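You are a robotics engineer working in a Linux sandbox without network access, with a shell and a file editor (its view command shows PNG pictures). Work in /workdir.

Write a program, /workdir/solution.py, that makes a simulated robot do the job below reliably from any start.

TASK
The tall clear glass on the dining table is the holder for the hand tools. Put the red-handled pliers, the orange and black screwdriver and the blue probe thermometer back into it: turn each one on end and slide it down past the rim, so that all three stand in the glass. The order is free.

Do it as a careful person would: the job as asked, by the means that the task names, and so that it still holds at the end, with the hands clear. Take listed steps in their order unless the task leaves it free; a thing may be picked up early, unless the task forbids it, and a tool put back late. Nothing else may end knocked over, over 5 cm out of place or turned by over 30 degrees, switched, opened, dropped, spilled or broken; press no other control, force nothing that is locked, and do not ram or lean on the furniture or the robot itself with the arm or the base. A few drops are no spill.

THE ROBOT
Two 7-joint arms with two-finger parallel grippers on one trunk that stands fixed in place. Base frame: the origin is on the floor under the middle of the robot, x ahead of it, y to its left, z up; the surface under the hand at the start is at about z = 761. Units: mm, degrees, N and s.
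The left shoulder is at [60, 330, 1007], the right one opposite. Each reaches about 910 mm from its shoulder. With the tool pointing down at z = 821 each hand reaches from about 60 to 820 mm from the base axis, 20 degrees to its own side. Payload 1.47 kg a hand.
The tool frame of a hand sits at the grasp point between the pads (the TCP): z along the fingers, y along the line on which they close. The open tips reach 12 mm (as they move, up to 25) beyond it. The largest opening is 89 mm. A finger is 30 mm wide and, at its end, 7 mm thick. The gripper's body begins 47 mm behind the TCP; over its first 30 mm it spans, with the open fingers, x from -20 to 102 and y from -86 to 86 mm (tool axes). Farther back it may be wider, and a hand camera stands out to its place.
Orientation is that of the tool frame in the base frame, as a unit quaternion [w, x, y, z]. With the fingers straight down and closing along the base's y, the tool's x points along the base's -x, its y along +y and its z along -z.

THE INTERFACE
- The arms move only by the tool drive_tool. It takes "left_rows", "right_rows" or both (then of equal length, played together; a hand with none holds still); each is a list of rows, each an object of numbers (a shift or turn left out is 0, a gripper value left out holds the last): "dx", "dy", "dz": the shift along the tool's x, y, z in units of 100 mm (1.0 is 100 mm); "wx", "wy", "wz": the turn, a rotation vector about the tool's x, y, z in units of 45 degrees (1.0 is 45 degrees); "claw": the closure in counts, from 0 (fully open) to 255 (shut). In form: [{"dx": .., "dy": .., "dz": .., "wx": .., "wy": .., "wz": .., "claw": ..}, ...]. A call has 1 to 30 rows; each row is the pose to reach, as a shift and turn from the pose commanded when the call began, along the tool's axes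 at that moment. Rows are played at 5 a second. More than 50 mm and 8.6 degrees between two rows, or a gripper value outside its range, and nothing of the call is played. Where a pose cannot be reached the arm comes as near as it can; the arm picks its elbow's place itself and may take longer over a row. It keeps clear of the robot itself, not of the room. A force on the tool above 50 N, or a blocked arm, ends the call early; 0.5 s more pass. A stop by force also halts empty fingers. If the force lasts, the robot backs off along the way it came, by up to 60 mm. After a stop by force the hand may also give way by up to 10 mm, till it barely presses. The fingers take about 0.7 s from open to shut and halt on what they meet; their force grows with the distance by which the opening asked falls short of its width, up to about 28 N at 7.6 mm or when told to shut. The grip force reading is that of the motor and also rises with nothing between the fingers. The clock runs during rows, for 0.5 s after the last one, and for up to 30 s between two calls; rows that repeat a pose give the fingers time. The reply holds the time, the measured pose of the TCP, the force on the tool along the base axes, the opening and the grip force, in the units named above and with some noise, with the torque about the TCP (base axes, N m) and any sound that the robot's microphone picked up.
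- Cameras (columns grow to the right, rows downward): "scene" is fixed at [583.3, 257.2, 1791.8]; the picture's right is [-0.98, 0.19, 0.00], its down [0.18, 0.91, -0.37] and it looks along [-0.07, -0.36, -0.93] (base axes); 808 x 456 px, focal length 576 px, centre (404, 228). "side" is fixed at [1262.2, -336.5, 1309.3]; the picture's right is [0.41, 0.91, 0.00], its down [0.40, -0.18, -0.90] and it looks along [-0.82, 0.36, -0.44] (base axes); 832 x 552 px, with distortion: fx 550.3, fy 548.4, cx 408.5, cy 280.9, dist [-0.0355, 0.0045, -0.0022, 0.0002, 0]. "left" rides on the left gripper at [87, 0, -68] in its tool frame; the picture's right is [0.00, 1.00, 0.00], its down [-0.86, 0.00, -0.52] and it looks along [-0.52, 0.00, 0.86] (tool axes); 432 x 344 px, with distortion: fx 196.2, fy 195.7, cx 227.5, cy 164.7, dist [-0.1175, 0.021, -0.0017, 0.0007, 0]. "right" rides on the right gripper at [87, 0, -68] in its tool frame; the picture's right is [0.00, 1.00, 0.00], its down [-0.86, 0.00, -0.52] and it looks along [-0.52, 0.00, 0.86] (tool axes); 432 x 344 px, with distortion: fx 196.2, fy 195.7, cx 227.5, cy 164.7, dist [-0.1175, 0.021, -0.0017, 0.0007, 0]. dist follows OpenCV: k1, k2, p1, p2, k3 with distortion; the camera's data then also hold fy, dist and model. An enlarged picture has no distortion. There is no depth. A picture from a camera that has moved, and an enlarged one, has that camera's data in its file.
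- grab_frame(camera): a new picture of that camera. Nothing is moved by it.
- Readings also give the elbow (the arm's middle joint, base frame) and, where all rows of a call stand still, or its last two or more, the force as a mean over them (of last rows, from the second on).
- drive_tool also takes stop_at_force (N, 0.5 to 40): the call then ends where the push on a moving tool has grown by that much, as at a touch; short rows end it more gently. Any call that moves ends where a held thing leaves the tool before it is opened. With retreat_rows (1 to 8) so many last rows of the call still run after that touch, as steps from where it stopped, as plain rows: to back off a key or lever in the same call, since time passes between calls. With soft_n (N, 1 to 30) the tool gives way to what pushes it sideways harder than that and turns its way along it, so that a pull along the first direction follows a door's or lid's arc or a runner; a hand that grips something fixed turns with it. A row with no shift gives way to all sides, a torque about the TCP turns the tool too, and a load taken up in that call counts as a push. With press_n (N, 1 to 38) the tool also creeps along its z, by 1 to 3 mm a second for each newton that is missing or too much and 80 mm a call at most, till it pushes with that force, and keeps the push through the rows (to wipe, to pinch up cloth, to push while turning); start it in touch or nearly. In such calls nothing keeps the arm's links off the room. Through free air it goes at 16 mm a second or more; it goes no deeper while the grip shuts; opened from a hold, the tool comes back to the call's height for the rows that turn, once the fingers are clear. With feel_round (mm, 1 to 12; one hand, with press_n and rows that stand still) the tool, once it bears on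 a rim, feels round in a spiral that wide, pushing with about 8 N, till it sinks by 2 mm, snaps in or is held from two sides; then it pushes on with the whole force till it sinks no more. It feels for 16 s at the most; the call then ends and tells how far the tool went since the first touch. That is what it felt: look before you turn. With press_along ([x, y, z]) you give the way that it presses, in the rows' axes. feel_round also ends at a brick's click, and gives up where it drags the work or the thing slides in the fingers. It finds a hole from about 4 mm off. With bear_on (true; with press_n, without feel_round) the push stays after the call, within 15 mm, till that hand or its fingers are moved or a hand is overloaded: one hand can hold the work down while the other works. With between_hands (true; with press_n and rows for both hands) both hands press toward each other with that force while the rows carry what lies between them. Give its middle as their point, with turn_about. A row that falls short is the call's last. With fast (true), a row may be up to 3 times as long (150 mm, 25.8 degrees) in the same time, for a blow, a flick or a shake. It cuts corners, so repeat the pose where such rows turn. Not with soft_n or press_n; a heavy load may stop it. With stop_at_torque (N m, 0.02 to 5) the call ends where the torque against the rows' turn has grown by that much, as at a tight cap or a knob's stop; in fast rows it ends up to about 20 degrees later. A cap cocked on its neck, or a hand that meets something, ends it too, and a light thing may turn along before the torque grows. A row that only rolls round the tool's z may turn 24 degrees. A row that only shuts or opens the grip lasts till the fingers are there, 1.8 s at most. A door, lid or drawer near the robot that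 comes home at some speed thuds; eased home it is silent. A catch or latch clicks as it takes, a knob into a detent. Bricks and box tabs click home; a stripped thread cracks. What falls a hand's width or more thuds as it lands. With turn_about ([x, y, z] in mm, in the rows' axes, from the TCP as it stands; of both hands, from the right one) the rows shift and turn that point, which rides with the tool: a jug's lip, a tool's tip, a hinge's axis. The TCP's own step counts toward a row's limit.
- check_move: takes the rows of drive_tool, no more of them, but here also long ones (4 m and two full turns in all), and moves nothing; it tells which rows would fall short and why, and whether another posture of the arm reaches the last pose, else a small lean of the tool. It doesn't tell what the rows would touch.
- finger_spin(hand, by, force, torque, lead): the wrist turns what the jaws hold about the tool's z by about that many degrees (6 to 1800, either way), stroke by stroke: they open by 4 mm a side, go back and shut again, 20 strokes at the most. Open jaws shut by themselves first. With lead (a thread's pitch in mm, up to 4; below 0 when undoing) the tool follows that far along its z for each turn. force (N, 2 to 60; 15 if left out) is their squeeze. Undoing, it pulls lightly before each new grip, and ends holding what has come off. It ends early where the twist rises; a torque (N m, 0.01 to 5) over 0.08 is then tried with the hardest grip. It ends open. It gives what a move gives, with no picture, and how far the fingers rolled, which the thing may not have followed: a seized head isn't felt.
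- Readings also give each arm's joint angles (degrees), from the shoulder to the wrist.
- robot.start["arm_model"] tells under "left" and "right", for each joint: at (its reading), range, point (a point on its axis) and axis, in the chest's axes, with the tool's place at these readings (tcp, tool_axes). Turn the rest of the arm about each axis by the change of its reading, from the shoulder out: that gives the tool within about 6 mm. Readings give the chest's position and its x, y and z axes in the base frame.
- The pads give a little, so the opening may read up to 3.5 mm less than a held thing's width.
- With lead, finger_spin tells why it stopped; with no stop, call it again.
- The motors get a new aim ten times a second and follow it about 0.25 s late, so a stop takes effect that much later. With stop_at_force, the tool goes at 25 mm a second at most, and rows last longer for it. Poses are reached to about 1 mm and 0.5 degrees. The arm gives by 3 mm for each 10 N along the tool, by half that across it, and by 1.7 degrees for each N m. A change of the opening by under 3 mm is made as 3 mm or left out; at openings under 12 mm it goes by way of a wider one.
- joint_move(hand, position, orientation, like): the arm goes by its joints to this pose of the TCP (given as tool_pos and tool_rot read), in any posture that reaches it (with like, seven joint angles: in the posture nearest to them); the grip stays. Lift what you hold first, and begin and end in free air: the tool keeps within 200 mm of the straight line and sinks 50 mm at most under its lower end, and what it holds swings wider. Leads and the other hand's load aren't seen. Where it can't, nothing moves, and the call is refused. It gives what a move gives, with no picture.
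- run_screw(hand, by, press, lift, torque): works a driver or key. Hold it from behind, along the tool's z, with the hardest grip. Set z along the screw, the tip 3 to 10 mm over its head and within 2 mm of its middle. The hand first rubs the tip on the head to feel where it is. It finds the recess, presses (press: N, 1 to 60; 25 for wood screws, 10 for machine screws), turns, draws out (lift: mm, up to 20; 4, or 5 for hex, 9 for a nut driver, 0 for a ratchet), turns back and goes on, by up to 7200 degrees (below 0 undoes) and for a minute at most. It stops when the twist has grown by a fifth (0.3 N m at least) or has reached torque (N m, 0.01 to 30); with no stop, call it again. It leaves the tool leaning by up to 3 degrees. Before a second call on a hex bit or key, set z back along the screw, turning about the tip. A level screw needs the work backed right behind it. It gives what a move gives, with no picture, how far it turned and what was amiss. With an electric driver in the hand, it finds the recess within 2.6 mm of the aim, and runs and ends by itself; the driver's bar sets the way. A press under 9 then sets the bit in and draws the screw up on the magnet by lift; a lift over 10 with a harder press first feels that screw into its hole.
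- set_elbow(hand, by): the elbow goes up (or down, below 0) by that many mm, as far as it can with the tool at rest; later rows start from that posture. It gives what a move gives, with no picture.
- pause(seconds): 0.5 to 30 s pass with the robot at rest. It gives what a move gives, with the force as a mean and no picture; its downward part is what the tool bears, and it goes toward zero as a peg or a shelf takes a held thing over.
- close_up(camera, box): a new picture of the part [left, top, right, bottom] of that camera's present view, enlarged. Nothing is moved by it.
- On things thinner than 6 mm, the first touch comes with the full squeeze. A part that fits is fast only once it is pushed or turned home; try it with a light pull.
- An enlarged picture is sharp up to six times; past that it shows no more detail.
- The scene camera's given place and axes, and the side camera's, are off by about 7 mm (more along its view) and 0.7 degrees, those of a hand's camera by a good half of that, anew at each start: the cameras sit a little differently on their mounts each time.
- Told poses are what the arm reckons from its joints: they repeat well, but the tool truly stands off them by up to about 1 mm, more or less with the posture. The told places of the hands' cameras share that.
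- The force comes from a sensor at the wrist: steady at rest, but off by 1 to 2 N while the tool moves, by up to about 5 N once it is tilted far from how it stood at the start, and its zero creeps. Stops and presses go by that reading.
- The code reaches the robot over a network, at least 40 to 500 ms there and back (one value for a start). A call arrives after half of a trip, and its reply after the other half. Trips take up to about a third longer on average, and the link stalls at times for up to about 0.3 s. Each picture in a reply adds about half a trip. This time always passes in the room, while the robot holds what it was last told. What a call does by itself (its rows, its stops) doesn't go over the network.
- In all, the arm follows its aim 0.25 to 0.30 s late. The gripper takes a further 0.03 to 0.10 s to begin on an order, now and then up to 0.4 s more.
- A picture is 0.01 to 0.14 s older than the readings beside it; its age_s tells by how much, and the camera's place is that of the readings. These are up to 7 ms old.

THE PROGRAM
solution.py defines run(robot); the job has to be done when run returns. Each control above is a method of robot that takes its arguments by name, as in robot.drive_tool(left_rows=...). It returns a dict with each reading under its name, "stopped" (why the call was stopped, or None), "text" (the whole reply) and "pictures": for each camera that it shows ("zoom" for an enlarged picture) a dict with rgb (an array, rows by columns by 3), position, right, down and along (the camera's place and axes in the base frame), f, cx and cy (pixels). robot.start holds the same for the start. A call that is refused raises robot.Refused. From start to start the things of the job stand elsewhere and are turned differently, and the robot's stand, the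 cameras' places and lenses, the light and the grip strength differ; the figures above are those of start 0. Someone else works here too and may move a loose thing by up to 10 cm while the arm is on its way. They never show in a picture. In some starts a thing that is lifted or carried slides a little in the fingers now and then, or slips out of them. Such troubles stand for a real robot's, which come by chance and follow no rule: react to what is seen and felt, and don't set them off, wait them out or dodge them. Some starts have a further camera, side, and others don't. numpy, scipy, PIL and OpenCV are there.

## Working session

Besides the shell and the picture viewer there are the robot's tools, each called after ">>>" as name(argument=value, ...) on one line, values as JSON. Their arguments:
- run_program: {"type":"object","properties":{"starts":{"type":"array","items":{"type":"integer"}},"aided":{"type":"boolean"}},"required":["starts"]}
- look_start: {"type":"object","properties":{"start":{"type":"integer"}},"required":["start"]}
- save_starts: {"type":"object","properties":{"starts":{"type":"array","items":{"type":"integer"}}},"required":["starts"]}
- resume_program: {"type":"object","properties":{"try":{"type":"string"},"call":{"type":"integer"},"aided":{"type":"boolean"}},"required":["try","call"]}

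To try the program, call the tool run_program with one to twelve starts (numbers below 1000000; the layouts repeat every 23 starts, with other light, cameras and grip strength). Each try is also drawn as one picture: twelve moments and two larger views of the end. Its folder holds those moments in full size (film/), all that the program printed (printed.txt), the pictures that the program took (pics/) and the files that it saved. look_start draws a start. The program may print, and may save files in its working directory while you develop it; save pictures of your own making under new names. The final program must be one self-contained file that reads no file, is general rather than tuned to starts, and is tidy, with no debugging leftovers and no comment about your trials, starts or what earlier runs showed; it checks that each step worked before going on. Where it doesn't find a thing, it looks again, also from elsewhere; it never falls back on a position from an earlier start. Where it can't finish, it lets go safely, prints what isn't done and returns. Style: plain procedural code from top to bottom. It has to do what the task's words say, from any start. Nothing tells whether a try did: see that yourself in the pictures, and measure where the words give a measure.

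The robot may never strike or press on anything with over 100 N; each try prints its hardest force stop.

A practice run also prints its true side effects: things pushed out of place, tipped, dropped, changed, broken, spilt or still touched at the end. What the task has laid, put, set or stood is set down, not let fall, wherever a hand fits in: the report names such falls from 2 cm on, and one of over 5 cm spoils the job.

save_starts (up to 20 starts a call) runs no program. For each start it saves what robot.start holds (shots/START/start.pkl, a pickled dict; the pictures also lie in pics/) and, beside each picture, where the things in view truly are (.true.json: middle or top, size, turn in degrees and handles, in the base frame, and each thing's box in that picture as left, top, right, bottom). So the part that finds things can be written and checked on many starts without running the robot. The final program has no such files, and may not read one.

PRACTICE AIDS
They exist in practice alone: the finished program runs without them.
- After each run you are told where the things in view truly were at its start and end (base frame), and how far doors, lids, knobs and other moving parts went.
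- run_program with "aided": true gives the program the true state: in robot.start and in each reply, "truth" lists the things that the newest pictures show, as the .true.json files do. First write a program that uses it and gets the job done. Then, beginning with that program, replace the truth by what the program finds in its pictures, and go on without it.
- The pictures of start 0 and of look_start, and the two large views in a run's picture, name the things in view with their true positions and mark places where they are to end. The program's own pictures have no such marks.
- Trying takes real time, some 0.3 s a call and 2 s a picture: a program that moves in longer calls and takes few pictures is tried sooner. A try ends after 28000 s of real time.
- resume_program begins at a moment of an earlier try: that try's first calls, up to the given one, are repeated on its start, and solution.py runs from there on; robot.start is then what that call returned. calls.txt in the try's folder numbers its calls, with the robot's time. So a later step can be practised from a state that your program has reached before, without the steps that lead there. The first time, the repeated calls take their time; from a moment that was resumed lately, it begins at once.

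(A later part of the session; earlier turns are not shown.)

```bash
cd /workdir; cat dev/p2_plan.py
```

```text
# ---------------------------------------------------------------- what is in the way

def other(hand):
    return HANDS[1 - HANDS.index(hand)]


def glass_balls(job):
    if job["glass"] is None:
        return np.zeros((0, 4))
    heights = np.linspace(20, GLASS_HEIGHT - 20, 7)
    radii = np.interp(heights, [0, GLASS_HEIGHT], [FOOT_RADIUS, RIM_RADIUS]) + 2
    wall = [(*job["glass"], job["table"] + h, r) for h, r in zip(heights, radii)]
    rim = [(*(rim_centre(job) + RIM_RADIUS * level(a)), 4) for a in np.linspace(0, 2 * np.pi, 16, endpoint=False)]
    return np.array(wall + rim)


def rim_centre(job):
    return np.array([*job["glass"], job["table"] + GLASS_HEIGHT])


def obstacles(job, but=None):
    """Balls that cover the stand, the glass and the tools other than one."""
    return np.vstack([STAND_BALLS, glass_balls(job)] + [tool_balls(job, name) for name in job["tools"] if name != but])


def tool_balls(job, name):
    return balls_of(job["forms"][name], job["tools"][name])


def gap_between(balls, others):
    """The least gap between each set of balls and the others."""
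    flat = balls.reshape(-1, 4)
    gaps = (cdist(flat[:, :3], others[:, :3]) - others[:, 3]).min(1) - flat[:, 3]
    return gaps.reshape(balls.shape[:-1]).min(-1)


def over_table(job, balls):
    return (balls[..., 2] - balls[..., 3]).min(-1) - job["table"]


def map_value(chart, points):
    cells = np.round((points[..., :2] - MAP_CORNER) / MAP_CELL).astype(int)
    return chart[cells[..., 0].clip(0, chart.shape[0] - 1), cells[..., 1].clip(0, chart.shape[1] - 1)]


def trespass(job, balls):
    """How far low parts stand out over the table's edge, where the chairs are."""
    beyond = balls[..., 3] - map_value(job["roaming"], balls)
    low = job["table"] + CHAIR_HEIGHT - balls[..., 2] + balls[..., 3]
    return np.maximum(np.minimum(beyond, low), 0).max(-1)


def below(value, limit):
    """A cost that is nothing from the limit on, and one at zero."""
    return (np.maximum(limit - value, 0) / limit) ** 2


# ---------------------------------------------------------------- choosing postures and paths

def strain(arm, joints):
    """The cost of postures by how near they are to limits, to a stretched arm or to a twisted one."""
    margins = np.minimum(joints - arm["low"], arm["high"] - joints)
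    bend = joints[:, 3] - np.degrees(straight_elbow(arm))
    return (3 * below(margins, 25).sum(1) + 6 * below(bend, 32)
            + 0.6 * (joints[:, 2] / 90) ** 2 + 0.3 * (joints[:, 4] / 90) ** 2)


def postures(job, hand, poses, others):
    """The cheapest run of postures through these poses, as (cost, postures), or None."""
    arm = job["arms"][hand]
    totals, runs = np.zeros(1), [[]]
    for pose in poses:
        joints = inverse(arm, pose)
        if not len(joints):
            return None
        costs = np.tile(strain(arm, joints)[:, None] / len(poses), (1, len(runs))) + totals
        if runs[0]:
            change = abs(joints[:, None] - np.array([run[-1] for run in runs])).max(-1)
            costs += np.where(change < 60, (change / 50) ** 2, np.inf)
        best = np.argsort(costs.min(1))[:36:3]
        balls = arm_balls(arm, joints[best])[1]
        links = balls[:, len(HAND_BALLS):]
        room = np.minimum(gap_between(links, others), over_table(job, links))
        extra = np.where(room > 10, 3 * below(room, 70) + (trespass(job, balls) / 70) ** 2, np.inf)
        totals = costs[best].min(1) + extra / len(poses)
        runs = [runs[costs[i].argmin()] + [joints[i]] for i in best]
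    return (totals.min(), runs[totals.argmin()]) if np.isfinite(totals.min()) else None


def path_cost(job, hand, stops, others):
    """The cost of going through these postures by the joints, or infinity if something is in the way."""
    arm = job["arms"][hand]
    legs = [np.linspace(a, b, 2 + int(abs(b - a).max() / 4)) for a, b in zip(stops, stops[1:])]
    pose, balls = arm_balls(arm, np.vstack(legs))
    ends = carried(pose, [(0, 30, 0, 28), (0, -30, 0, 28)])
    overhang = 0.0
    if job["held"] and job["held"]["hand"] == hand:
        load = balls_of(job["held"]["tool"], pose @ job["held"]["in_hand"], 2)
        ends = np.concatenate([ends, load], 1)
        overhang = below(map_value(job["area"], load[:, len(load[0]) // 2]), 100).mean()
    balls = np.concatenate([balls, ends], 1)
    room = np.minimum(gap_between(balls, others), over_table(job, balls))
    if room.min() < min(10, room[0] - 2, room[-1] - 2):
        return np.inf
    length = sum(abs(b - a).max() for a, b in zip(stops, stops[1:])) / 200
    length += np.linalg.norm(np.diff(pose[:, :3, 3], axis=0), axis=1).sum() / 600
    near = below(room, 60)
    return length + 8 * near.mean() + 4 * near.max() + (trespass(job, balls).max() / 70) ** 2 + 2 * overhang


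def find_path(job, hand, goal):
    """Postures to pass on the way to the goal, or None."""
    arm, begin = job["arms"][hand], joints_of(job, hand)
    idle = arm_balls(job["arms"][other(hand)], joints_of(job, other(hand)))[1][0]
    others = np.vstack([obstacles(job), idle])
    best = [begin, begin + (goal - begin) / 3, goal - (goal - begin) / 3, goal]
    cost = path_cost(job, hand, best, others)
    chance = np.random.default_rng(0)
    for attempt in range(400):
        if attempt >= 120 and np.isfinite(cost):
            break
        spread = chance.choice([4, 10, 20]) if np.isfinite(cost) else 30
        nudge = chance.normal(0, spread, 7) * chance.choice([0, 1], 7)
        stops = list(best)
        for k in ([1], [2], [1, 2])[attempt % 3]:
            stops[k] = np.clip(stops[k] + nudge, arm["low"] + 6, arm["high"] - 6)
        new_cost = path_cost(job, hand, stops, others) if min(q[3] for q in stops[1:3]) > 32 else np.inf
        if new_cost < cost - 0.02:
            best, cost = stops, new_cost
    return best[1:] if np.isfinite(cost) else None


# ---------------------------------------------------------------- choosing grips

def make_grip(tool, at, lean, side, roll=0.0):
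    """The hand's pose in a tool's frame: fingers leaning towards the tip, camera on the tip's side if side is 1."""
    gap = 1.0 if roll else tool["gap"]
    sine, cosine = np.sin(np.radians(abs(roll))), np.cos(np.radians(roll))
    depth = (tool["height"] - gap - (tool["width"] / 2 + 7) * sine) / cosine - 15 * np.sin(np.radians(abs(lean)))
    return (np.linalg.inv(drooping(tool)) @ step((at, 0, 0), (roll, 0, 0)) @ step((0, 0, depth), (0, lean, 0))
            @ step((0, 0, -finger_reach(tool["width"])), (0, 0, 0 if side > 0 else 180)))


def hover_over(pose, grip, height=HOVER):
    """The hand's pose before it goes down to this grip on a lying tool."""
    return shifted(pose @ grip, height * unit(np.cross(level(bearing(pose[:3, 0])), (pose @ grip)[:3, 1])) * -np.sign(grip[0, 0]))


def span_at(tool, grip):
    """How wide a tool is where the fingers of this grip pass it."""
    x, y, z, radius = balls_of(tool, np.linalg.inv(grip)).T
    return 2 * (abs(y) + radius)[(abs(x) < 15 + radius / 2) & (z < 25 + radius)].max(initial=0)


def reach_for(job, hand, tool, pose, grip, others):
    """Cost, hover posture and finger opening for taking or laying down a tool with this grip, or None."""
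    down, hover = pose @ grip, hover_over(pose, grip)
    found = postures(job, hand, [down, hover], others)
    if found is None:
        return None
    way = np.stack([shifted(down, k * (hover - down)[:3, 3]) for k in (0, 0.15, 0.3, 0.6, 1)])
    room = gap_between(carried(way, HAND_BALLS), others).min()
    width, best = span_at(tool, grip), None
    for side in np.minimum((11, 8, 5), (FULL_OPENING - width) / 2):
        spare = min(side, gap_between(carried(way, finger_balls(width + 2 * side)), others).min())
        if best is None or spare > best[0]:
            best = spare, width + 2 * side
    if room < 4 or best[0] < 0.5 or over_table(job, carried(down, HAND_BALLS)) < 4:
        return None
    return found[0] + 3 * below(room, 35) + 3 * below(best[0], 8), found[1][1], best[1]


def standing(job, tool, heading, foot, slope, height):
    """The pose of a tool on end, with the side it lay on towards the heading and its tip so high over the glass's floor.

    foot is the tip's place from the glass's middle and slope the tool's lean, both ahead and to the left.
    """
    across = np.stack([level(heading), level(heading + np.pi / 2)])
    tip = np.array([*job["glass"], job["table"] + GLASS_FLOOR + height]) + np.asarray(foot) @ across
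    along = -unit(UP + np.asarray(slope) @ across)
    return frame(tip - tool["length"] * along, along, level(heading))


def slide(job, tool, heading, seat, back, height):
    """A tool's pose on its way down: leaning back by so much over the rim, then upright, and at last as in its seat."""
    at_rim, foot = np.array(seat, float)
    slope = (at_rim - foot) / GLASS_DEPTH * np.clip(1.3 * (1 - height / GLASS_DEPTH), 0, 1)
    slope[0] -= back * np.clip(3 * height / GLASS_DEPTH - 2, 0, 1)
    return standing(job, tool, heading, foot, slope, height)


def pass_height(job, heading):
    """How high over the glass's floor a tip must come in, to clear the rim and the tools that lean this way."""
    balls = np.vstack([np.zeros((0, 4))] + [tool_balls(job, name) for name in job["standing"]])
    aside = balls[:, :3] - rim_centre(job)
    in_way = (aside @ level(heading) - balls[:, 3] < -18) & (abs(aside @ level(heading + np.pi / 2)) - balls[:, 3] < 25)
    return GLASS_DEPTH + max([OVER_RIM, *(aside[in_way, 2] + balls[in_way, 3] + 12)])


def way_in(job, hand, tool, grip, heading, seat):
    """Cost, first posture and lean back for sliding a tool into the glass with this grip and heading, or None."""
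    others, ways = np.vstack([STAND_BALLS, glass_balls(job)]), []
    for back in (0.0, 0.15):
        down, half, above = (slide(job, tool, heading, seat, back, h) @ grip for h in (0, 90, pass_height(job, heading)))
        found = postures(job, hand, [down, half, above, shifted(above, -STAND_OFF * level(heading))], others)
        if found:
            ways.append((found[0] + 4 * back, found[1][-1], back))
            if found[0] < 1.5:
                break
    return min(ways, key=lambda way: way[0], default=None)


def from_wall(job, balls):
    """The gap between each ball and the glass's wall, and whether the ball is on the wall's outer side, below the rim."""
    height = balls[..., 2] - job["table"]
    wall = np.interp(height, [0, GLASS_HEIGHT], [FOOT_RADIUS, RIM_RADIUS]) - GLASS_WALL / 2
    inward = wall - np.linalg.norm(balls[..., :2] - job["glass"], axis=-1)
    gap = np.hypot(inward, np.maximum(height - GLASS_HEIGHT + GLASS_WALL / 2, 0)) - GLASS_WALL / 2 - balls[..., 3]
    return gap, (inward < 0) & (height < GLASS_HEIGHT)


def hand_shape(tool):
    """Balls that cover the hand as it holds a tool and as it lets go."""
    return np.vstack([HAND_BALLS[:7], finger_balls(tool["width"]), finger_balls(tool["width"] + LET_GO)])


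def lowest_height(job, tool, grip, heading, seat):
    """How near to the glass's floor the tip gets before the hand comes down on the rim."""
    for height in np.arange(0.0, 60.0):
        if from_wall(job, carried(slide(job, tool, heading, seat, 0, height) @ grip, hand_shape(tool)))[0].min() > 3.5:
            break
    return height


def choose_seat(job, tool, grip, heading, tried):
    """The cost and the seat in which a tool and the hand have most room in the glass, and which is not one already tried.

    While more tools are to come it should lean away from the hand, so that it doesn't block their way.
    """
    others = np.vstack([STAND_BALLS[:1]] + [tool_balls(job, inside) for inside in job["standing"]])
    usual, chance = np.array(tool["seat"], float), np.random.default_rng(0)

    def cost(seat):
        poses = np.array([slide(job, tool, heading, seat, 0, height) for height in (0, 20, 45)])
        tips = [(*tip_of(tool, slide(job, tool, heading, seat, 0, height)), 4) for height in range(50, 171, 8)]
        balls = np.vstack([balls_of(tool, poses, 2).reshape(-1, 4), tips])
        gap, outside = from_wall(job, balls)
        crowding = 2 * below(-8 if outside.any() else gap.min(), 4) + below(gap_between(balls, others), 5)
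        crowding += below(gap_between(carried(poses[0] @ grip, hand_shape(tool)), others), 6)
        again = sum(np.exp(-((seat - old) ** 2).sum() / 80) for old in tried)
        blocking = below(seat[0, 0] - seat[1, 0] + 20, 28) if len(job["standing"]) < len(FORMS) - 1 else 0
        return crowding + (((seat - usual) / [[16], [30]]) ** 2).sum() + 2 * again + 3 * blocking

    best = (cost(usual), usual)
    for spread in (12, 12, 6, 3):
        seats = best[1] + chance.normal(0, spread, (40, 2, 2))
        best = min([best] + [(cost(seat), seat) for seat in seats], key=lambda option: option[0])
    return best


def choose_entry(job, heading, swings, tried):
    """The best way into the glass for the held tool, as it now sits in the fingers, near this heading; None if there is none."""
    held = job["held"]
    tool, grip = held["tool"], np.linalg.inv(held["in_hand"])
    entries = []
    for swing in swings:
        turned = heading + np.radians(swing)
        cost, seat = choose_seat(job, tool, grip, turned, tried)
        way, lowest = way_in(job, held["hand"], tool, grip, turned, seat), lowest_height(job, tool, grip, turned, seat)
        if way and lowest <= LONGEST_DROP:
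            entries.append(dict(cost=cost + way[0] + (swing / 16) ** 2, heading=turned, seat=seat, posture=way[1], back=way[2],
                                lowest=lowest, crowding=cost))
    return min(entries, key=lambda entry: entry["cost"], default=None)


def ways_in(job, tool):
    """For each hand and lean of the fingers, the best way into the glass as (cost, heading, posture)."""
    ways = {}
    for hand in HANDS:
        for kind, grip_cost in tool["leans"].items():
            grip = make_grip(tool, tool["grip"], *kind)
            for swing in range(-40, 41, 10):
                heading = job["heading"] + np.radians(swing)
                found = way_in(job, hand, tool, grip, heading, tool["seat"])
                cost = found and found[0] + grip_cost + (swing / 16) ** 2
                if found and cost < ways.get((hand, kind), [np.inf])[0]:
                    ways[hand, kind] = cost, heading, found[1]
    return ways


def direct_plans(job, tool, pose, ways, others):
    """Plans that take a lying tool straight to the glass, the cheapest first."""
    plans = []
    for (hand, kind), (cost, heading, posture) in ways.items():
        grip = make_grip(tool, tool["grip"], *kind)
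        found = reach_for(job, hand, tool, pose, grip, others)
        if found:
            plans.append(dict(cost=cost + found[0], hand=hand, grip=grip, posture=found[1], opening=found[2],
                              heading=heading, rest=None, next=posture, lean=kind))
    return sorted(plans, key=lambda plan: plan["cost"])


def any_grips(job, tool, pose, others):
    """Plans that only take a tool up, the cheapest first."""
    plans = []
    rolls = (0, -10, 10, -20, 20) if tool is SCREWDRIVER else (0,)
    for hand in HANDS:
        for at in tool["balance"]:
            for lean in (-50, -40, -30, -15, -1, 1, 15, 30, 40, 50):
                for roll in rolls:
                    grip = make_grip(tool, at, lean, np.sign(lean), roll)
                    found = reach_for(job, hand, tool, pose, grip, others)
                    if found:
                        plans.append(dict(cost=found[0] + (lean / 45) ** 2 + (roll / 16) ** 2, hand=hand, grip=grip,
                                          posture=found[1], opening=found[2], lean=(at, lean, roll)))
    return sorted(plans, key=lambda plan: plan["cost"])


def resting_places(job, tool, now, ways, others):
    """Free places on the table near a tool's pose, from which it goes easily to the glass, as (cost, pose), the cheapest first."""
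    places = []
    for x in np.arange(300, 800, 50):
        for y in np.arange(-400, 750, 50):
            for yaw in np.radians(np.arange(0, 360, 30)):
                pose = lying(job, tool, *(np.array([x, y]) - 60 * level(yaw)[:2]), yaw)
                balls = balls_of(tool, pose, 3)
                edge, free = map_value(job["area"], balls).min(), map_value(job["bare"], balls).min()
                if edge < 40 or free < 60:
                    continue
                room = gap_between(balls, others)
                if room > 35:
                    carry = np.linalg.norm(pose[:3, 3] - now[:3, 3]) / 400 + apart(pose, now)[1] / 150
                    places.append((carry + 3 * below(room, 110) + 3 * below(edge, 120) + 2 * below(free, 130), pose))
    good_ways = dict(sorted(ways.items(), key=lambda way: way[1][0])[:3])
    rated = []
    for cost, pose in sorted(places, key=lambda place: place[0])[:400]:
        plans = direct_plans(job, tool, pose, good_ways, others)
        if plans:
            rated.append((cost + plans[0]["cost"], pose))
    return sorted(rated, key=lambda place: place[0])


def choose_plan(job, name):
    """How to take a tool: straight to the glass or, if that is awkward, first to a better place on the table."""
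    tool, now, others = job["forms"][name], job["tools"][name], obstacles(job, name)
    ways = ways_in(job, gripped(tool))
    plans = direct_plans(job, tool, now, ways, others)[:1]
    if not ways or (plans and plans[0]["cost"] < min(way[0] for way in ways.values()) + DETOUR_COST):
        return plans[0] if plans else None
    grips = any_grips(job, tool, now, others)
    grips = [plan for hand in HANDS for plan in [p for p in grips if p["hand"] == hand][:4]]
    for cost, pose in resting_places(job, gripped(tool), now, ways, others)[:40]:
        for plan in grips:
            found = reach_for(job, plan["hand"], gripped(tool), pose, plan["grip"], others)
            if found:
                turn = abs(found[1] - plan["posture"]).max() / 150
                plans.append(dict(plan, cost=plan["cost"] + found[0] + cost + turn + 1, rest=pose, next=found[1]))
    return min(plans, key=lambda plan: plan["cost"], default=None)


def choose_heading(job):
    """The side from which all tools go in: one that suits both arms, or else the arm that reaches the glass."""
    grip = make_grip(SCREWDRIVER, SCREWDRIVER["grip"], 20, 1)
    outward, rated = bearing(job["glass"]), []
    for heading in outward + np.radians(np.arange(-50, 51, 5)):
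        found = [way_in(job, hand, SCREWDRIVER, grip, heading, SCREWDRIVER["seat"]) for hand in HANDS]
        costs = sorted(min(way[0], 6) if way else 7 for way in found)
        rated.append((2 * costs[0] + costs[1] + ((heading - outward) / 0.6) ** 2, heading))
    return min(rated)[1]
```

```bash
cd /workdir; cat dev/p7_main.py
```

```text
# ---------------------------------------------------------------- finding things

def set_up(robot):
    """The state of the job: the robot's newest readings, its arms and cameras, and what is known of the table."""
    start = robot.start
    job = dict(robot=robot, now=dict(start), arms={hand: measure_arm(start, hand) for hand in HANDS}, table=TABLE_Z,
               glass=None, heading=0.0, tools={}, forms={name: FORMS[name][0] for name in FORMS}, standing=[], held=None)
    job["first"] = {camera: make_view(camera, start["pictures"][camera]) for camera in CAMERAS}
    job["askew"] = {camera: np.eye(4) for camera in CAMERAS}
    job["white"] = {camera: np.percentile(view["rgb"], 70, axis=(0, 1)) for camera, view in job["first"].items()}
    job["mounts"] = {hand: np.linalg.inv(pose_of(job, hand)) @ job["first"][hand]["told"] for hand in HANDS}
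    job["home"] = {hand: joints_of(job, hand) for hand in HANDS}
    job["middle"] = np.array([600.0, 0.0, TABLE_Z])
    job["area"] = job["bare"] = job["roaming"] = hull_of([(0, -500), (0, 500), (700, -300), (700, 300)])
    dbg_start(job)  # DBG
    return job


def survey(job, stations):
    """Views of the table from the free hands at these stations and from the scene camera; with no stations, from where they are."""
    views = [] if stations else look(job, HANDS)
    for swing, distance, rolls in stations:
        for hand in HANDS:
            if not (job["held"] and job["held"]["hand"] == hand):
                towards = bearing(job["middle"]) + np.pi - side_of(hand) * np.radians(swing)
                watch(job, hand, job["middle"], towards, distance, rolls, arm_at(job, other(hand)))
                views += look(job, [hand])
    return views + look(job, ["scene"])


def get_bearings(job):
    """Measure the cameras and the table, and find the glass and the tools; True if the glass was found."""
    views = list(job["first"].values())
    for stations in ((), STATIONS[:2], STATIONS[2:]):
        views += survey(job, stations) if stations else []
        cloth = adjust_cameras(job, views)
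        near = cloth[np.linalg.norm(cloth[:, :2], axis=1) < 900]
        if len(near) < 30:
            continue
        job["middle"] = (np.percentile(near, 5, axis=0) + np.percentile(near, 95, axis=0)) / 2
        chart_table(job, cloth)
        if stations:
            for view in views:
                view.pop("colours", None)
            for name in FORMS:
                see_lying(job, views, name)
                dbg_lying(job, name, job["tools"], "first")  # DBG
            if find_glass(job, views) and len(job["tools"]) == len(FORMS):
                break
    say(job, "glass", dbg_glass(job), job["dbg"], "table", round(job["table"], 1), "middle", job["middle"])  # DBG
    if job["glass"] is None:
        return False
    things = [job["glass"]] + [carried(pose, [(90, 0, 0)])[0, :2] for pose in job["tools"].values()]
    near = hull_of(things + [arm["shoulder"][:2] for arm in job["arms"].values()]) + 90
    job["roaming"] = np.maximum(near, np.minimum(job["area"], job["bare"] - 40))
    job["heading"] = choose_heading(job)
    return True


def close_to_glass(job, place, reach=130):
    return look(job, CAMERAS, [(*place, job["table"] + 120, reach)])


def find_glass(job, views):
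    """Look closely where the glass may be, by its edges round its last place or by its tint in these views; the views that show it."""
    guesses = []
    round_about = [] if job["glass"] is None else close_to_glass(job, job["glass"], 210)
    if round_about:
        guesses.append(fit_glass(job, round_about, job["glass"], 115)[0])
    places = level_grid(MAP_CORNER, 3 * MAP_CELL, tuple(np.array(MAP_SHAPE) // 3), 0).reshape(-1, 3)[:, :2]
    places = places[map_value(job["area"], places) > -40]
    tint = glass_tint(job, [view for view in views if view["camera"] in HANDS], places)
    for _ in range(3):
        guesses.append(places[tint.argmax()])
        tint[np.linalg.norm(places - guesses[-1], axis=1) < 50] = -np.inf
    for guess in guesses:
        close = close_to_glass(job, guess)
        if see_glass(job, close, guess, 30):
            return close
    return []


def follow_glass(job):
    """Make sure of the glass's place, searching from more and more places if it isn't there; the views that show it."""
    views = close_to_glass(job, job["glass"])
    if see_glass(job, views, job["glass"], 7):
        return views
    say(job, "glass not at its place", job.get("dbg"))  # DBG
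    for stations in ((), STATIONS[:2], STATIONS[2:]):
        views = find_glass(job, survey(job, stations))
        say(job, "glass search", bool(views), job.get("dbg"), dbg_glass(job))  # DBG
        if views:
            break
    return views


def on_table(job):
    """The tools that lie on the table, as far as is known."""
    return [name for name in job["tools"] if name not in job["standing"]]


def check_glass(job, names):
    """Look at the glass and at how these tools stand in it; the names of those seen there, or None if the glass isn't seen."""
    views = follow_glass(job)
    if not views:
        return None
    seen = []
    for name in names:
        if see_standing(job, views, name):
            seen.append(name)
        say(job, "stands" if name in seen else "NOT STANDING", name, *job["dbg"])  # DBG
    return seen


def take_stock(job):
    """Make sure of where the glass and each tool are, looking from more and more places as long as a tool is missing."""
    for stations in ((), STATIONS[:2], STATIONS[2:]):
        views = survey(job, stations)
        for name in on_table(job):
            if not see_lying(job, views, name) and stations:
                del job["tools"][name]
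        seen = check_glass(job, [name for name in FORMS if name not in on_table(job)]) or []
        job["standing"] += [name for name in seen if name not in job["standing"]]
        missing = [name for name in FORMS if name not in seen and name not in on_table(job)]
        for name in missing:
            if stations or name not in job["standing"]:
                job["standing"] = [inside for inside in job["standing"] if inside != name]
                job["tools"].pop(name, None)
                see_lying(job, views, name)
                dbg_lying(job, name, job["tools"], "search")  # DBG
        if all(name in seen or name in on_table(job) for name in FORMS):
            return


# ---------------------------------------------------------------- taking a tool up and laying it down

def held_pose(job):
    return pose_of(job, job["held"]["hand"]) @ job["held"]["in_hand"]


def still_held(job):
    """Whether the fingers are still apart by the held tool's width; if not, the tool counts as lost."""
    held = job["held"]
    if held and opening_of(job, held["hand"]) < held["tool"]["width"] / 3:
        print(f"The {held['tool']['name']} slipped out of the fingers.")
        job["held"] = None
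        call(job, "pause", seconds=1.0)
        back_off(job, held["hand"])
    return job["held"] is not None


def back_off(job, hand):
    """Lift a hand clear of what is under it."""
    rise = np.clip(job["table"] + 260 - pose_of(job, hand)[2, 3], 40, 120)
    for shift in (rise * UP, rise * UP - 40 * level(bearing(pose_of(job, hand)[:3, 3])), rise / 2 * UP):
        goal = shifted(pose_of(job, hand), shift)
        if can_glide(job, hand, goal):
            return glide(job, hand, goal, mm=10)
    return False


def check_hold(job, beside=()):
    """Look how the held tool sits in the fingers, with these balls in sight too; the views, or none unless it shows plainly."""
    if not still_held(job):
        return []
    hand, balls = job["held"]["hand"], balls_of(job["held"]["tool"], held_pose(job)) + (0, 0, 0, 30)
    views = look(job, [hand]) + look(job, [other(hand), "scene"], np.vstack([balls, *beside]))
    before = job["held"]["in_hand"]  # DBG
    plain = bool(views) and see_held(job, views)
    dbg_held(job, before, plain)  # DBG
    return views if still_held(job) and plain else []


def go_down_to(job, name, plan):
    """Lower the open fingers round a lying tool, looking again on the way; False if it is no longer as it was."""
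    hand, grip = plan["hand"], plan["grip"]
    for height, mm in ((42, 5.0), (22, 3.0), (0, 1.5), (None, None)):
        views, before = look(job, [hand]), job["tools"][name]
        seen = [lying_tool for lying_tool in sorted(on_table(job), key=name.__eq__) if views and see_lying(job, views, lying_tool)]
        dbg_lying(job, name, seen, height)  # DBG
        if name not in seen:
            del job["tools"][name]
            return False
        tool, pose = job["forms"][name], job["tools"][name]
        shift, turn = apart(pose @ grip, before @ grip)
        if shift > (15 if height == 42 else 7) or turn > 7 or gripped(tool) is not plan["tool"]:
            return False
        if span_at(tool, grip) > opening_of(job, hand) - 3 or not reach_for(job, hand, tool, pose, grip, obstacles(job, name)):
            return False
        if height is None:
            return True
        if height == 42 and not glide(job, hand, hover_over(pose, grip)):
            return False
        if not glide(job, hand, hover_over(pose, grip, height), mm=mm, stop_at_force=3.0):
            if apart(pose_of(job, hand), pose @ grip)[0] > 5:
                return False
            glide(job, hand, shifted(pose_of(job, hand), 1.5 * UP))


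def pick_up(job, name, plan):
    """Take a tool off the table; True if it is in the hand."""
    hand = plan["hand"]
    set_opening(job, hand, plan["opening"])
    if not travel(job, hand, plan["posture"]):
        return False
    if go_down_to(job, name, plan):
        width = set_opening(job, hand, 0)
        say(job, "shut", width, "for", round(span_at(plan["tool"], plan["grip"]), 1))  # DBG
        if abs(width - span_at(plan["tool"], plan["grip"])) < 7:
            job["held"] = dict(tool=plan["tool"], hand=hand, in_hand=np.linalg.inv(plan["grip"]))
            job["forms"][name] = plan["tool"]
            glide(job, hand, hover_over(job["tools"].pop(name), plan["grip"]), mm=10)
            check_hold(job)
            return job["held"] is not None
        set_opening(job, hand, plan["opening"])
    back_off(job, hand)
    return False


def way_down(job, planned):
    """Where to lay the held tool, as it now sits in the fingers: (place, hover posture), or None."""
    tool, hand, grip = job["held"]["tool"], job["held"]["hand"], np.linalg.inv(job["held"]["in_hand"])
    others, tip = obstacles(job), (tool["length"], 0, 0)
    if planned is not None and gap_between(balls_of(tool, planned), others) > 25:
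        found = reach_for(job, hand, tool, planned, grip, others)
        if found:
            return planned, found[1]
    places = resting_places(job, tool, held_pose(job), ways_in(job, tool), others)
    for slant in (0, 20, 45):
        rated = []
        for cost, place in places[:60]:
            place = place @ step(tip, (0, -slant, 0)) @ step(np.negative(tip))
            found = reach_for(job, hand, tool, place, grip, others)
            if found:
                rated.append((cost + found[0], place, found[1]))
        if rated:
            return min(rated, key=lambda option: option[0])[1:]
    return None


def lay_down(job, place=None):
    """Lay the held tool on the table, at the planned place if that is still free; True if it was set down."""
    tool, hand = job["held"]["tool"], job["held"]["hand"]
    for _ in range(5):
        place, posture = way_down(job, place) or (None, None)
        arrived = place is not None and travel(job, hand, posture)
        check_hold(job)
        if job["held"] is None:
            return False
        if not arrived:
            place = None
            continue
        views = survey(job, ())
        for name in on_table(job):
            see_lying(job, views, name)
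        follow_glass(job)
        grip = np.linalg.inv(job["held"]["in_hand"])
        found = reach_for(job, hand, tool, place, grip, obstacles(job))
        if not found or gap_between(balls_of(tool, place), obstacles(job)) < 25:
            continue
        if glide(job, hand, hover_over(place, grip)) and glide(job, hand, hover_over(place, grip, 14), mm=5, stop_at_force=3.0):
            glide(job, hand, hover_over(place, grip, -4), mm=1.5, stop_at_force=3.0)
        if not still_held(job):
            return False
        say(job, "laid", tool["name"], "gap", round(over_table(job, balls_of(tool, held_pose(job))), 1))  # DBG
        if apart(pose_of(job, hand), place @ grip)[0] < 14:
            set_opening(job, hand, found[2])
            job["held"], job["tools"][tool["name"]] = None, lying(job, tool, *place[:2, 3], bearing(place[:3, 0]))
            glide(job, hand, hover_over(place, grip), mm=10)
            return True
        back_off(job, hand)
    return False


# ---------------------------------------------------------------- standing a tool in the glass

def hand_at(job, entry, height):
    """The hand's pose that has the held tool on its way in, with the tip so high over the glass's floor."""
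    held = job["held"]
    return slide(job, held["tool"], entry["heading"], entry["seat"], entry["back"], height) @ np.linalg.inv(held["in_hand"])


def tip_height(job):
    return tip_of(job["held"]["tool"], held_pose(job))[2] - job["table"] - GLASS_FLOOR


def bring_over_rim(job, heading, tried):
    """Turn the held tool on end before the glass, look at both, and carry it over the rim; the way in, or None."""
    hand = job["held"]["hand"]
    for _ in range(4):
        entry = choose_entry(job, heading, range(-40, 41, 10), tried)
        if entry is None:
            say(job, "no entry")  # DBG
            return None
        arrived = travel(job, hand, entry["posture"])
        plain = check_hold(job)
        if job["held"] is None or check_glass(job, job["standing"]) is None:
            return None
        entry = choose_entry(job, entry["heading"], (0,), tried)
        if not (arrived and plain and entry):
            continue
        say(job, "entry", round(np.degrees(entry["heading"] - job["heading"])), entry["seat"].ravel().round(), "back", entry["back"], "lowest", entry["lowest"], "crowding", round(entry["crowding"], 2))  # DBG
        above = hand_at(job, entry, pass_height(job, entry["heading"]))
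        before = shifted(above, -STAND_OFF * level(entry["heading"]))
        shift, turn = apart(pose_of(job, hand), before)
        if shift < 60 and turn < 20 and can_glide(job, hand, before, above, hand_at(job, entry, 90), hand_at(job, entry, 0)):
            if glide(job, hand, before, above, mm=12):
                return entry
            if not still_held(job):
                return None
        else:
            heading += np.radians(5)
    return None


def lower_into_glass(job, entry, doubtful):
    """Slide the held tool down past the rim, looking again on the way; True if it has come down to the glass's floor.

    If doubtful, the glass has to show at its place each time, although the hand hides much of it.
    """
    tool, hand = job["held"]["tool"], job["held"]["hand"]
    for heights in ((pass_height(job, entry["heading"]), GLASS_DEPTH, 118), (95, 62), (33,)):
        before = job["held"]["in_hand"]
        views = check_hold(job, [(*(rim_centre(job) - 60 * UP), 90)])
        if not views or apart(before, job["held"]["in_hand"])[1] > 15:
            return False
        say(job, "glass", np.int32(100 * fit_glass(job, views, job["glass"], 3)[1]), dbg_glass(job))  # DBG
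        if doubtful and heights[0] > 90 and fit_glass(job, views, job["glass"], 3)[1].sum() < 0.42:
            return False
        if not glide(job, hand, *[hand_at(job, entry, height) for height in heights], mm=5, stop_at_force=4.0):
            say(job, "stuck at", still_held(job) and round(tip_height(job)))  # DBG
            return False
    lowest = lowest_height(job, tool, np.linalg.inv(job["held"]["in_hand"]), entry["heading"], entry["seat"])
    if lowest > LONGEST_DROP + 3:
        return False
    if glide(job, hand, hand_at(job, entry, lowest + 10), mm=4, stop_at_force=4.0):
        glide(job, hand, hand_at(job, entry, lowest or -5), mm=1.2, stop_at_force=2.5)
    say(job, "down at", still_held(job) and round(tip_height(job), 1), "lowest", lowest)  # DBG
    return still_held(job) and tip_height(job) < lowest + 8


def draw_out(job, hand, heading):
    """Lift the hand until what it holds is over the rim, and take it back from the glass."""
    rise = pass_height(job, heading) - tip_height(job)
    up = shifted(pose_of(job, hand), max(rise, 0) * UP)
    return glide(job, hand, up, mm=5) and glide(job, hand, shifted(up, -STAND_OFF * level(heading)), mm=12)


def withdraw(job, hand, heading):
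    """Open the fingers at the glass and draw them back, feeling whether they catch on anything."""
    width = opening_of(job, hand)
    for opening in (min(width + LET_GO, FULL_OPENING), FULL_OPENING):
        set_opening(job, hand, opening)
        if glide(job, hand, pose_of(job, hand) @ step((0, 0, -60)), mm=5, stop_at_force=4.0):
            break
    away = shifted(pose_of(job, hand), 60 * UP - 40 * level(heading))
    return glide(job, hand, away, mm=12) if can_glide(job, hand, away) else back_off(job, hand)


def put_in(job, heading):
    """Stand the held tool in the glass; True if it was let go there."""
    tool, hand, tried, places = job["held"]["tool"], job["held"]["hand"], [], []
    for _ in range(5):
        entry = bring_over_rim(job, heading, tried)
        if entry is None:
            return False
        places.append(job["glass"])
        if lower_into_glass(job, entry, len(places) < 2 or np.linalg.norm(places[-1] - places[-2]) > 5):
            job["tools"][tool["name"]] = slide(job, tool, entry["heading"], entry["seat"], 0, 0)
            job["heading"] = job["heading"] if job["standing"] else entry["heading"]
            job["standing"].append(tool["name"])
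            job["held"] = None
            withdraw(job, hand, entry["heading"])
            return True
        if not still_held(job):
            return False
        if tip_height(job) < GLASS_DEPTH + 15:
            tried.append(entry["seat"])
        draw_out(job, hand, entry["heading"])
        if not still_held(job):
            return False
    return False


# ---------------------------------------------------------------- the job

def watch_glass(job, hand, keep_off):
    """Take a free hand out of the other's way, to where its camera sees the glass from the side."""
    target = rim_centre(job) + 40 * UP - 40 * level(job["heading"])
    towards = job["heading"] + np.pi - side_of(hand) * np.radians(65)
    return watch(job, hand, target, towards, 480, ALL_ROLLS, keep_off) or travel(job, hand, job["home"][hand])


def move_tool(job, name):
    """Take a tool up and stand it in the glass, or lay it where it is better to take; True if that went as planned."""
    plan = choose_plan(job, name)
    if plan is None:
        print(f"No way was found to take the {name}.")
        return False
    hand, plan["tool"] = plan["hand"], gripped(job["forms"][name])
    say(job, "PLAN", name, hand, plan["lean"], round(plan["cost"], 1), "direct" if plan["rest"] is None else "via table")  # DBG
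    watch_glass(job, other(hand), np.vstack([arm_at(job, hand, joints) for joints in (None, plan["posture"], plan["next"])]))
    if not pick_up(job, name, plan):
        return False
    if plan["rest"] is not None:
        return lay_down(job, plan["rest"])
    done = put_in(job, plan["heading"])
    if job["held"]:
        lay_down(job)
    return done


def run(robot):
    job = set_up(robot)
    if not get_bearings(job):
        print("The glass was not found, so no tool is put into it.")
        return
    tries = dict.fromkeys(FORMS, 0)
    while job["held"] is None:
        waiting = [name for name in FORMS if name in on_table(job) and tries[name] < MOST_TRIES]
        if not waiting:
            break
        tries[waiting[0]] += 1
        move_tool(job, waiting[0])
        if job["held"] is None:
            take_stock(job)
    for hand in HANDS:
        if gap_between(arm_at(job, hand), glass_balls(job)) < 150:
            watch_glass(job, hand, arm_at(job, other(hand)))
    for name in FORMS:
        print(f"The {name}: in the glass." if name in job["standing"] else f"Not done: the {name} is not seen to stand in the glass.")
```

```bash
cd /workdir; cat dev/p3_move.py dev/p4_cam.py dev/p5_table.py
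```

```text
# ---------------------------------------------------------------- moving

def pose_of(job, hand):
    w, x, y, z = job["now"][hand + "_tool_rot"]
    pose = np.eye(4)
    pose[:3, :3] = Rotation.from_quat([x, y, z, w]).as_matrix()
    pose[:3, 3] = job["now"][hand + "_tool_pos"]
    return pose


def joints_of(job, hand):
    return np.array(job["now"][hand + "_joint angles"])


def opening_of(job, hand):
    return job["now"][hand + "_width"]


def call(job, control, **arguments):
    """Use a control of the robot and keep its readings; None if it is refused."""
    robot = job["robot"]
    try:
        reply = getattr(robot, control)(**arguments)
    except robot.Refused as refusal:
        print(f"{control} was refused: {refusal}")
        return None
    job["now"].update(reply)
    if reply.get("stopped"): print("   STOPPED", control, reply["stopped"])  # DBG
    for key in reply:  # DBG
        if "sound" in key or "hear" in key: print("   SOUND", key, reply[key])  # DBG
    return reply


def rows_through(origin, poses, mm, degrees):
    """Rows for drive_tool that lead from the origin through the poses, in steps of at most this size."""
    rows, last = [], origin
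    for pose in poses:
        distance, angle = apart(last, pose)
        count = int(np.ceil(max(distance / mm, angle / degrees, 1)))
        turn = Rotation.from_matrix(last[:3, :3].T @ pose[:3, :3]).as_rotvec(degrees=True)
        for k in np.arange(1, count + 1) / count:
            rows.append(shifted(last @ step(turn=k * turn), k * (pose - last)[:3, 3]))
        last = pose
    return rows


def as_rows(origin, poses):
    rows = []
    for pose in np.linalg.inv(origin) @ np.array(poses):
        values = [*(pose[:3, 3] / 100), *(Rotation.from_matrix(pose[:3, :3]).as_rotvec(degrees=True) / 45)]
        rows.append({key: float(value) for key, value in zip(("dx", "dy", "dz", "wx", "wy", "wz"), values)})
    return rows


def glide(job, hand, *poses, mm=20.0, degrees=5.0, **options):
    """Move the hand on straight lines through the poses; True if it got to the last without being stopped."""
    path = rows_through(pose_of(job, hand), poses, mm, degrees)
    for first in range(0, len(path), 30):
        rows = as_rows(pose_of(job, hand), path[first:first + 30])
        reply = call(job, "drive_tool", **{hand + "_rows": rows}, **options)
        if reply is None or reply["stopped"]:
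            return False
    distance, angle = apart(pose_of(job, hand), poses[-1])
    if not (distance < 5 and angle < 3): print("   SHORT", distance, angle, joints_of(job, hand))  # DBG
    return distance < 5 and angle < 3


def can_glide(job, hand, *poses):
    """Whether the arm, as it stands, can follow these poses."""
    origin = pose_of(job, hand)
    rows = as_rows(origin, rows_through(origin, poses, 40, 15))
    reply = call(job, "check_move", **{hand + "_rows": rows[-30:]})
    if reply is not None and "fall short" in reply["text"]: print("   CHECK", reply["text"])  # DBG
    return reply is not None and not any("would fall short" in key for key in reply)


def travel(job, hand, goal):
    """Go to a posture by the joints, round whatever is in the way; True if the arm got there."""
    arm = job["arms"][hand]
    path = find_path(job, hand, goal)
    if path is None:
        print(f"There is no clear way for the {hand} arm.")
        return False
    last = joints_of(job, hand)
    for k in (1, 0):
        before = path[k - 1] if k else last
        if np.linalg.norm(unit(path[k] - before + 1e-6) - unit(path[k + 1] - path[k] + 1e-6)) < 0.01:
            del path[k]
    for stop in path:
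        for joints in np.linspace(last, stop, 2 + int(abs(stop - last).max() / 70))[1:]:
            pose = forward(arm, joints)[0][0]
            x, y, z, w = Rotation.from_matrix(pose[:3, :3]).as_quat()
            reply = call(job, "joint_move", hand=hand, position=pose[:3, 3].tolist(),
                         orientation=[float(w), float(x), float(y), float(z)], like=joints.tolist())
            if reply is None:
                poses = forward(arm, np.linspace(last, joints, 9)[1:])[0]
                if not (can_glide(job, hand, *poses) and glide(job, hand, *poses, mm=30, degrees=8)):
                    return False
                print("   glided; joints off by", joints_of(job, hand) - joints)  # DBG
            elif reply["stopped"]:
                return False
            last = joints
    return True


def set_opening(job, hand, opening):
    """Drive the fingers to this opening (mm); 0 shuts them with their full force."""
    claw = int(np.clip(round(255 * (1 - opening / FULL_OPENING)), 0, 255))
    call(job, "drive_tool", **{hand + "_rows": [{"claw": claw}] * 3})
    return opening_of(job, hand)


# ---------------------------------------------------------------- cameras

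def make_view(camera, picture):
    """A picture with its camera's told pose (x right, y down, z ahead) and lens."""
    return dict(camera=camera, rgb=np.asarray(picture["rgb"], np.uint8),
                told=frame(picture["position"], picture["right"], picture["along"]),
                focal=np.array([picture["f"], picture.get("fy", picture["f"])]), centre=np.array([picture["cx"], picture["cy"]]),
                dist=np.array(picture.get("dist", np.zeros(5)), float))


def eye_of(job, view):
    """Where the camera of a view truly stood."""
    return view["told"] @ job["askew"][view["camera"]]


def project(job, view, points):
    """Pixels (column, row) of points; those behind the camera or far aside land outside the picture."""
    eye = eye_of(job, view)
    local = (np.asarray(points, float)[..., :3] - eye[:3, 3]) @ eye[:3, :3]
    x, y = np.moveaxis(local[..., :2] / np.maximum(local[..., 2:], 1e-3), -1, 0)
    k1, k2, p1, p2, k3 = view["dist"]
    r2 = np.minimum(x * x + y * y, 4)
    radial = 1 + r2 * (k1 + r2 * (k2 + r2 * k3))
    bent = np.stack([x * radial + 2 * p1 * x * y + p2 * (r2 + 2 * x * x),
                     y * radial + p1 * (r2 + 2 * y * y) + 2 * p2 * x * y], -1)
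    return np.clip(bent * view["focal"] + view["centre"] - 0.5, -2e4, 2e4)


def on_level(eye, rays, z):
    """Where a camera's rays meet the level z."""
    rays = rays @ eye[:3, :3].T
    return eye[:3, 3] + rays * ((z - eye[2, 3]) / np.minimum(rays[:, 2], -1e-3))[:, None]


def sample(image, pixels):
    """An image's values at pixels of any shape; nothing outside it."""
    flat = np.float32(pixels).reshape(-1, 2)
    rows = np.pad(flat, ((0, 1024 - len(flat) % 1024), (0, 0))).reshape(-1, 1024, 2)
    values = cv2.remap(image, rows, None, cv2.INTER_LINEAR)
    return values.reshape((-1,) + image.shape[2:])[:len(flat)].reshape(pixels.shape[:-1] + image.shape[2:])


def in_picture(view, pixels):
    height, width = view["rgb"].shape[:2]
    return (pixels[..., 0] > 1) & (pixels[..., 0] < width - 2) & (pixels[..., 1] > 1) & (pixels[..., 1] < height - 2)


def box_round(job, camera, balls):
    """The part of a camera's present view that shows these balls, or None if they are mostly out of its sight."""
    whole = dict(job["first"][camera])
    if camera in HANDS:
        whole["told"] = pose_of(job, camera) @ job["mounts"][camera]
    balls = np.asarray(balls, float)
    pixels = project(job, whole, (balls[:, None, :3] + balls[:, None, 3:] * np.vstack([np.eye(3), -np.eye(3)])).reshape(-1, 3))
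    if in_picture(whole, pixels).mean() < 0.4:
        return None
    return [int(v) for v in (*np.maximum(pixels.min(0), 0), *np.minimum(pixels.max(0) + 1, whole["rgb"].shape[1::-1]))]


def look(job, cameras, balls=None):
    """New views from these cameras; if balls are given, enlarged to them, and only from the cameras that have them in sight."""
    views = []
    for camera in cameras:
        box = None if balls is None else box_round(job, camera, balls)
        reply = call(job, "grab_frame", camera=camera) if balls is None else box and call(job, "close_up", camera=camera, box=box)
        if reply:
            views.append(make_view(camera, reply["pictures"]["zoom" if box else camera]))
            dbg_log(job, views[-1])  # DBG
    return views


def hiding(eye, target, balls):
    """How much these balls are in the way of the sight from an eye to a target and round it."""
    sight, towards = target - eye, balls[:, :3] - eye
    ranges = np.linalg.norm(towards, axis=1)
    off = np.arccos(np.clip(towards @ unit(sight) / ranges, -1, 1)) - np.arcsin(np.minimum(balls[:, 3] / ranges, 1))
    return below(np.maximum(off[ranges < np.linalg.norm(sight) - 60], 0), 0.35).max(initial=0)


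def viewpoints(job, hand, eye, target, rolls, keep_off):
    """(cost, posture) for each roll at which a hand's camera can look from eye at a target, with the hand up high."""
    others, ahead, found = np.vstack([obstacles(job), keep_off]), unit(target - eye), []
    for roll in rolls:
        camera = frame(eye, np.cross(ahead, UP), ahead) @ step(turn=(0, 0, roll)) @ step(turn=(-8, 0, 0))
        pose = camera @ np.linalg.inv(job["mounts"][hand])
        balls = carried(pose, np.vstack([HAND_BALLS, finger_balls(FULL_OPENING)]))
        if over_table(job, balls) < CHAIR_HEIGHT or gap_between(balls, others) < 50:
            continue
        reach = postures(job, hand, [pose], others)
        if reach:
            links = arm_balls(job["arms"][hand], reach[1][0])[1][0, len(HAND_BALLS):]
            cost = reach[0] + 3 * below(gap_between(balls, others), 200) + 5 * hiding(eye, target, np.vstack([links, keep_off]))
            found.append((cost, reach[1][0]))
    return found


def watch(job, hand, target, towards, distance, rolls, keep_off):
    """Take a free hand to where its camera sees the target from about this direction and distance; True if it got there."""
    rated = []
    for swing, rise, factor in itertools.product(range(-60, 61, 20), (42, 55, 68), (1.0, 1.25, 1.6)):
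        away = np.cos(np.radians(rise)) * level(towards + np.radians(swing)) + np.sin(np.radians(rise)) * UP
        extra = (swing / 35) ** 2 + ((rise - 42) / 30) ** 2 + 2 * (factor - 1)
        for cost, joints in viewpoints(job, hand, target + factor * distance * away, target, rolls, keep_off):
            rated.append((cost + extra + abs(joints - joints_of(job, hand)).max() / 250, joints))
    if opening_of(job, hand) < FULL_OPENING - 10:
        set_opening(job, hand, FULL_OPENING)
    return any(travel(job, hand, joints) for _, joints in sorted(rated, key=lambda option: option[0])[:4])


def arm_at(job, hand, joints=None):
    """Balls that cover an arm in a posture, or as it stands."""
    return arm_balls(job["arms"][hand], joints_of(job, hand) if joints is None else joints)[1][0]


def side_of(hand):
    return 1 if hand == "left" else -1


# ---------------------------------------------------------------- the table, and the cameras' true places

def level_grid(corner, cell, shape, z):
    """Points of a level grid, indexed along x and y."""
    x, y = np.meshgrid(corner[0] + cell * np.arange(shape[0]), corner[1] + cell * np.arange(shape[1]), indexing="ij")
    return np.stack([x, y, np.full(shape, z)], -1)


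def blur(image, sigma):
    return cv2.GaussianBlur(image, (0, 0), sigma)


def cloth_pattern(job, view):
    """The fine pattern that a view shows, laid on the map of the table, and where on the map the view is sharp."""
    points = level_grid(MAP_CORNER, MAP_CELL, MAP_SHAPE, job["table"])
    pixels = project(job, view, points)
    sight = points - eye_of(job, view)[:3, 3]
    seen = in_picture(view, pixels) & (np.linalg.norm(sight, axis=-1) < 2.2 * abs(sight[..., 2]))
    grey = sample(np.log(np.float32(view["rgb"]).mean(2) + 10), pixels)
    return (blur(grey, 1.0) - blur(grey, 4.0)) * ndimage.minimum_filter(seen, 13)


def tie_points(first, second, reach):
    """Places (x, y) of the same bits of pattern on two maps that are off by up to so many cells."""
    half, ties = 12, []
    for i in range(half + reach, MAP_SHAPE[0] - half - reach, 16):
        for j in range(half + reach, MAP_SHAPE[1] - half - reach, 16):
            patch = first[i - half:i + half + 1, j - half:j + half + 1]
            around = second[i - half - reach:i + half + reach + 1, j - half - reach:j + half + reach + 1]
            if not (patch.all() and around.all()) or patch.std() < 0.015:
                continue
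            match = cv2.matchTemplate(around, patch, cv2.TM_CCOEFF_NORMED)
            a, b = np.unravel_index(match.argmax(), match.shape)
            if match[a, b] < 0.8 or not (0 < a < 2 * reach and 0 < b < 2 * reach):
                continue
            slope = np.gradient(match[a - 1:a + 2, b - 1:b + 2])
            bend = np.array([[np.gradient(s, axis=k, edge_order=2)[1, 1] for k in (0, 1)] for s in slope]) * [[2, 1], [1, 2]]
            if np.linalg.eigvalsh(-bend)[0] > 0.04:
                shift = np.array([a, b]) - reach - np.linalg.solve(bend, [s[1, 1] for s in slope])
                ties.append([(i, j), shift + (i, j)])
    return MAP_CORNER + MAP_CELL * np.reshape(ties, (-1, 2, 2))


def tied_rays(job, views):
    """For each pair of views from different places that share bits of the cloth, the views' numbers and their rays to these bits."""
    patterns, pairs = [cloth_pattern(job, view) for view in views], []
    for pair in itertools.combinations(range(len(views)), 2):
        eyes = [eye_of(job, views[number]) for number in pair]
        ties = tie_points(patterns[pair[0]], patterns[pair[1]], 11) if apart(*eyes)[0] > 150 else []
        if len(ties) > 5:
            ties = np.concatenate([ties, np.full((len(ties), 2, 1), job["table"])], -1)
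            pairs.append([(pair[k], unit(ties[:, k] - eye[:3, 3]) @ eye[:3, :3]) for k, eye in enumerate(eyes)])
    return pairs


def adjust_cameras(job, views):
    """Find how each camera sits on its mount, and the table's height, so that all views show the cloth alike.

    Returns the points of the cloth on which they agree.
    """
    pairs = tied_rays(job, views)
    if not pairs:
        return np.zeros((0, 3))

    def settle(values):
        job["table"] = TABLE_Z + 5 * values[-1]
        moves = values[:-1].reshape(-1, 2, 3)
        for camera, (shift, turn) in zip(CAMERAS, moves):
            size = 0.5 if camera in HANDS else 1.0
            job["askew"][camera] = step(size * shift * (5, 5, 12), size * turn * 0.6)
        eyes = [eye_of(job, view) @ step(0.5 * shift, 0.06 * turn) for view, (shift, turn) in zip(views, moves[len(CAMERAS):])]
        return np.concatenate([[on_level(eyes[number], rays, job["table"]) for number, rays in pair] for pair in pairs], 1)

    def misfit(values, scale):
        gaps = np.diff(settle(values), axis=0)[0, ::2, :2]
        size = (gaps ** 2).sum(1, keepdims=True) + 1e-9
        return np.concatenate([(scale * gaps * np.sqrt(np.log1p(size / scale ** 2) / size)).ravel(), values])

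    values = np.zeros(6 * (len(CAMERAS) + len(views)) + 1)
    for scale in (6.0, 1.0):
        values = optimize.least_squares(misfit, values, args=(scale,), ftol=1e-3).x
    ends = settle(values)
    job["dbg"] = values, np.linalg.norm(ends[0] - ends[1], axis=1)  # DBG
    cloth = ends.mean(0)[np.linalg.norm(ends[0] - ends[1], axis=1) < 1.2]
    ranges = cdist(cloth, cloth)
    return cloth[((ranges > 20) & (ranges < 70)).sum(1) >= 3]


def depth_within(mask):
    """For each cell of a map, how far it lies within a mask (mm); below zero outside."""
    return (ndimage.distance_transform_edt(mask) - ndimage.distance_transform_edt(~mask)) * MAP_CELL


def cells_of(points):
    cells = np.round((np.array(points)[:, :2] - MAP_CORNER) / MAP_CELL)
    return np.int32(cells.clip(0, np.array(MAP_SHAPE) - 1))


def hull_of(points):
    mask = np.zeros(MAP_SHAPE, np.uint8)
    return depth_within(cv2.fillConvexPoly(mask, cv2.convexHull(cells_of(points)[:, ::-1].copy()), 1) > 0)


def chart_table(job, cloth):
    """From points where the cloth was seen: the table's area, its bare part, and the cloth's colour in each camera."""
    unseen = np.ones(MAP_SHAPE, bool)
    unseen[tuple(cells_of(cloth).T)] = False
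    job["area"] = hull_of(cloth)
    job["bare"] = depth_within(depth_within(unseen) < 65)
    for camera, view in job["first"].items():
        pixels = project(job, view, cloth)
        pixels = pixels[in_picture(view, pixels)]
        if len(pixels) > 20:
            job["white"][camera] = np.median(sample(view["rgb"], pixels), 0)
```

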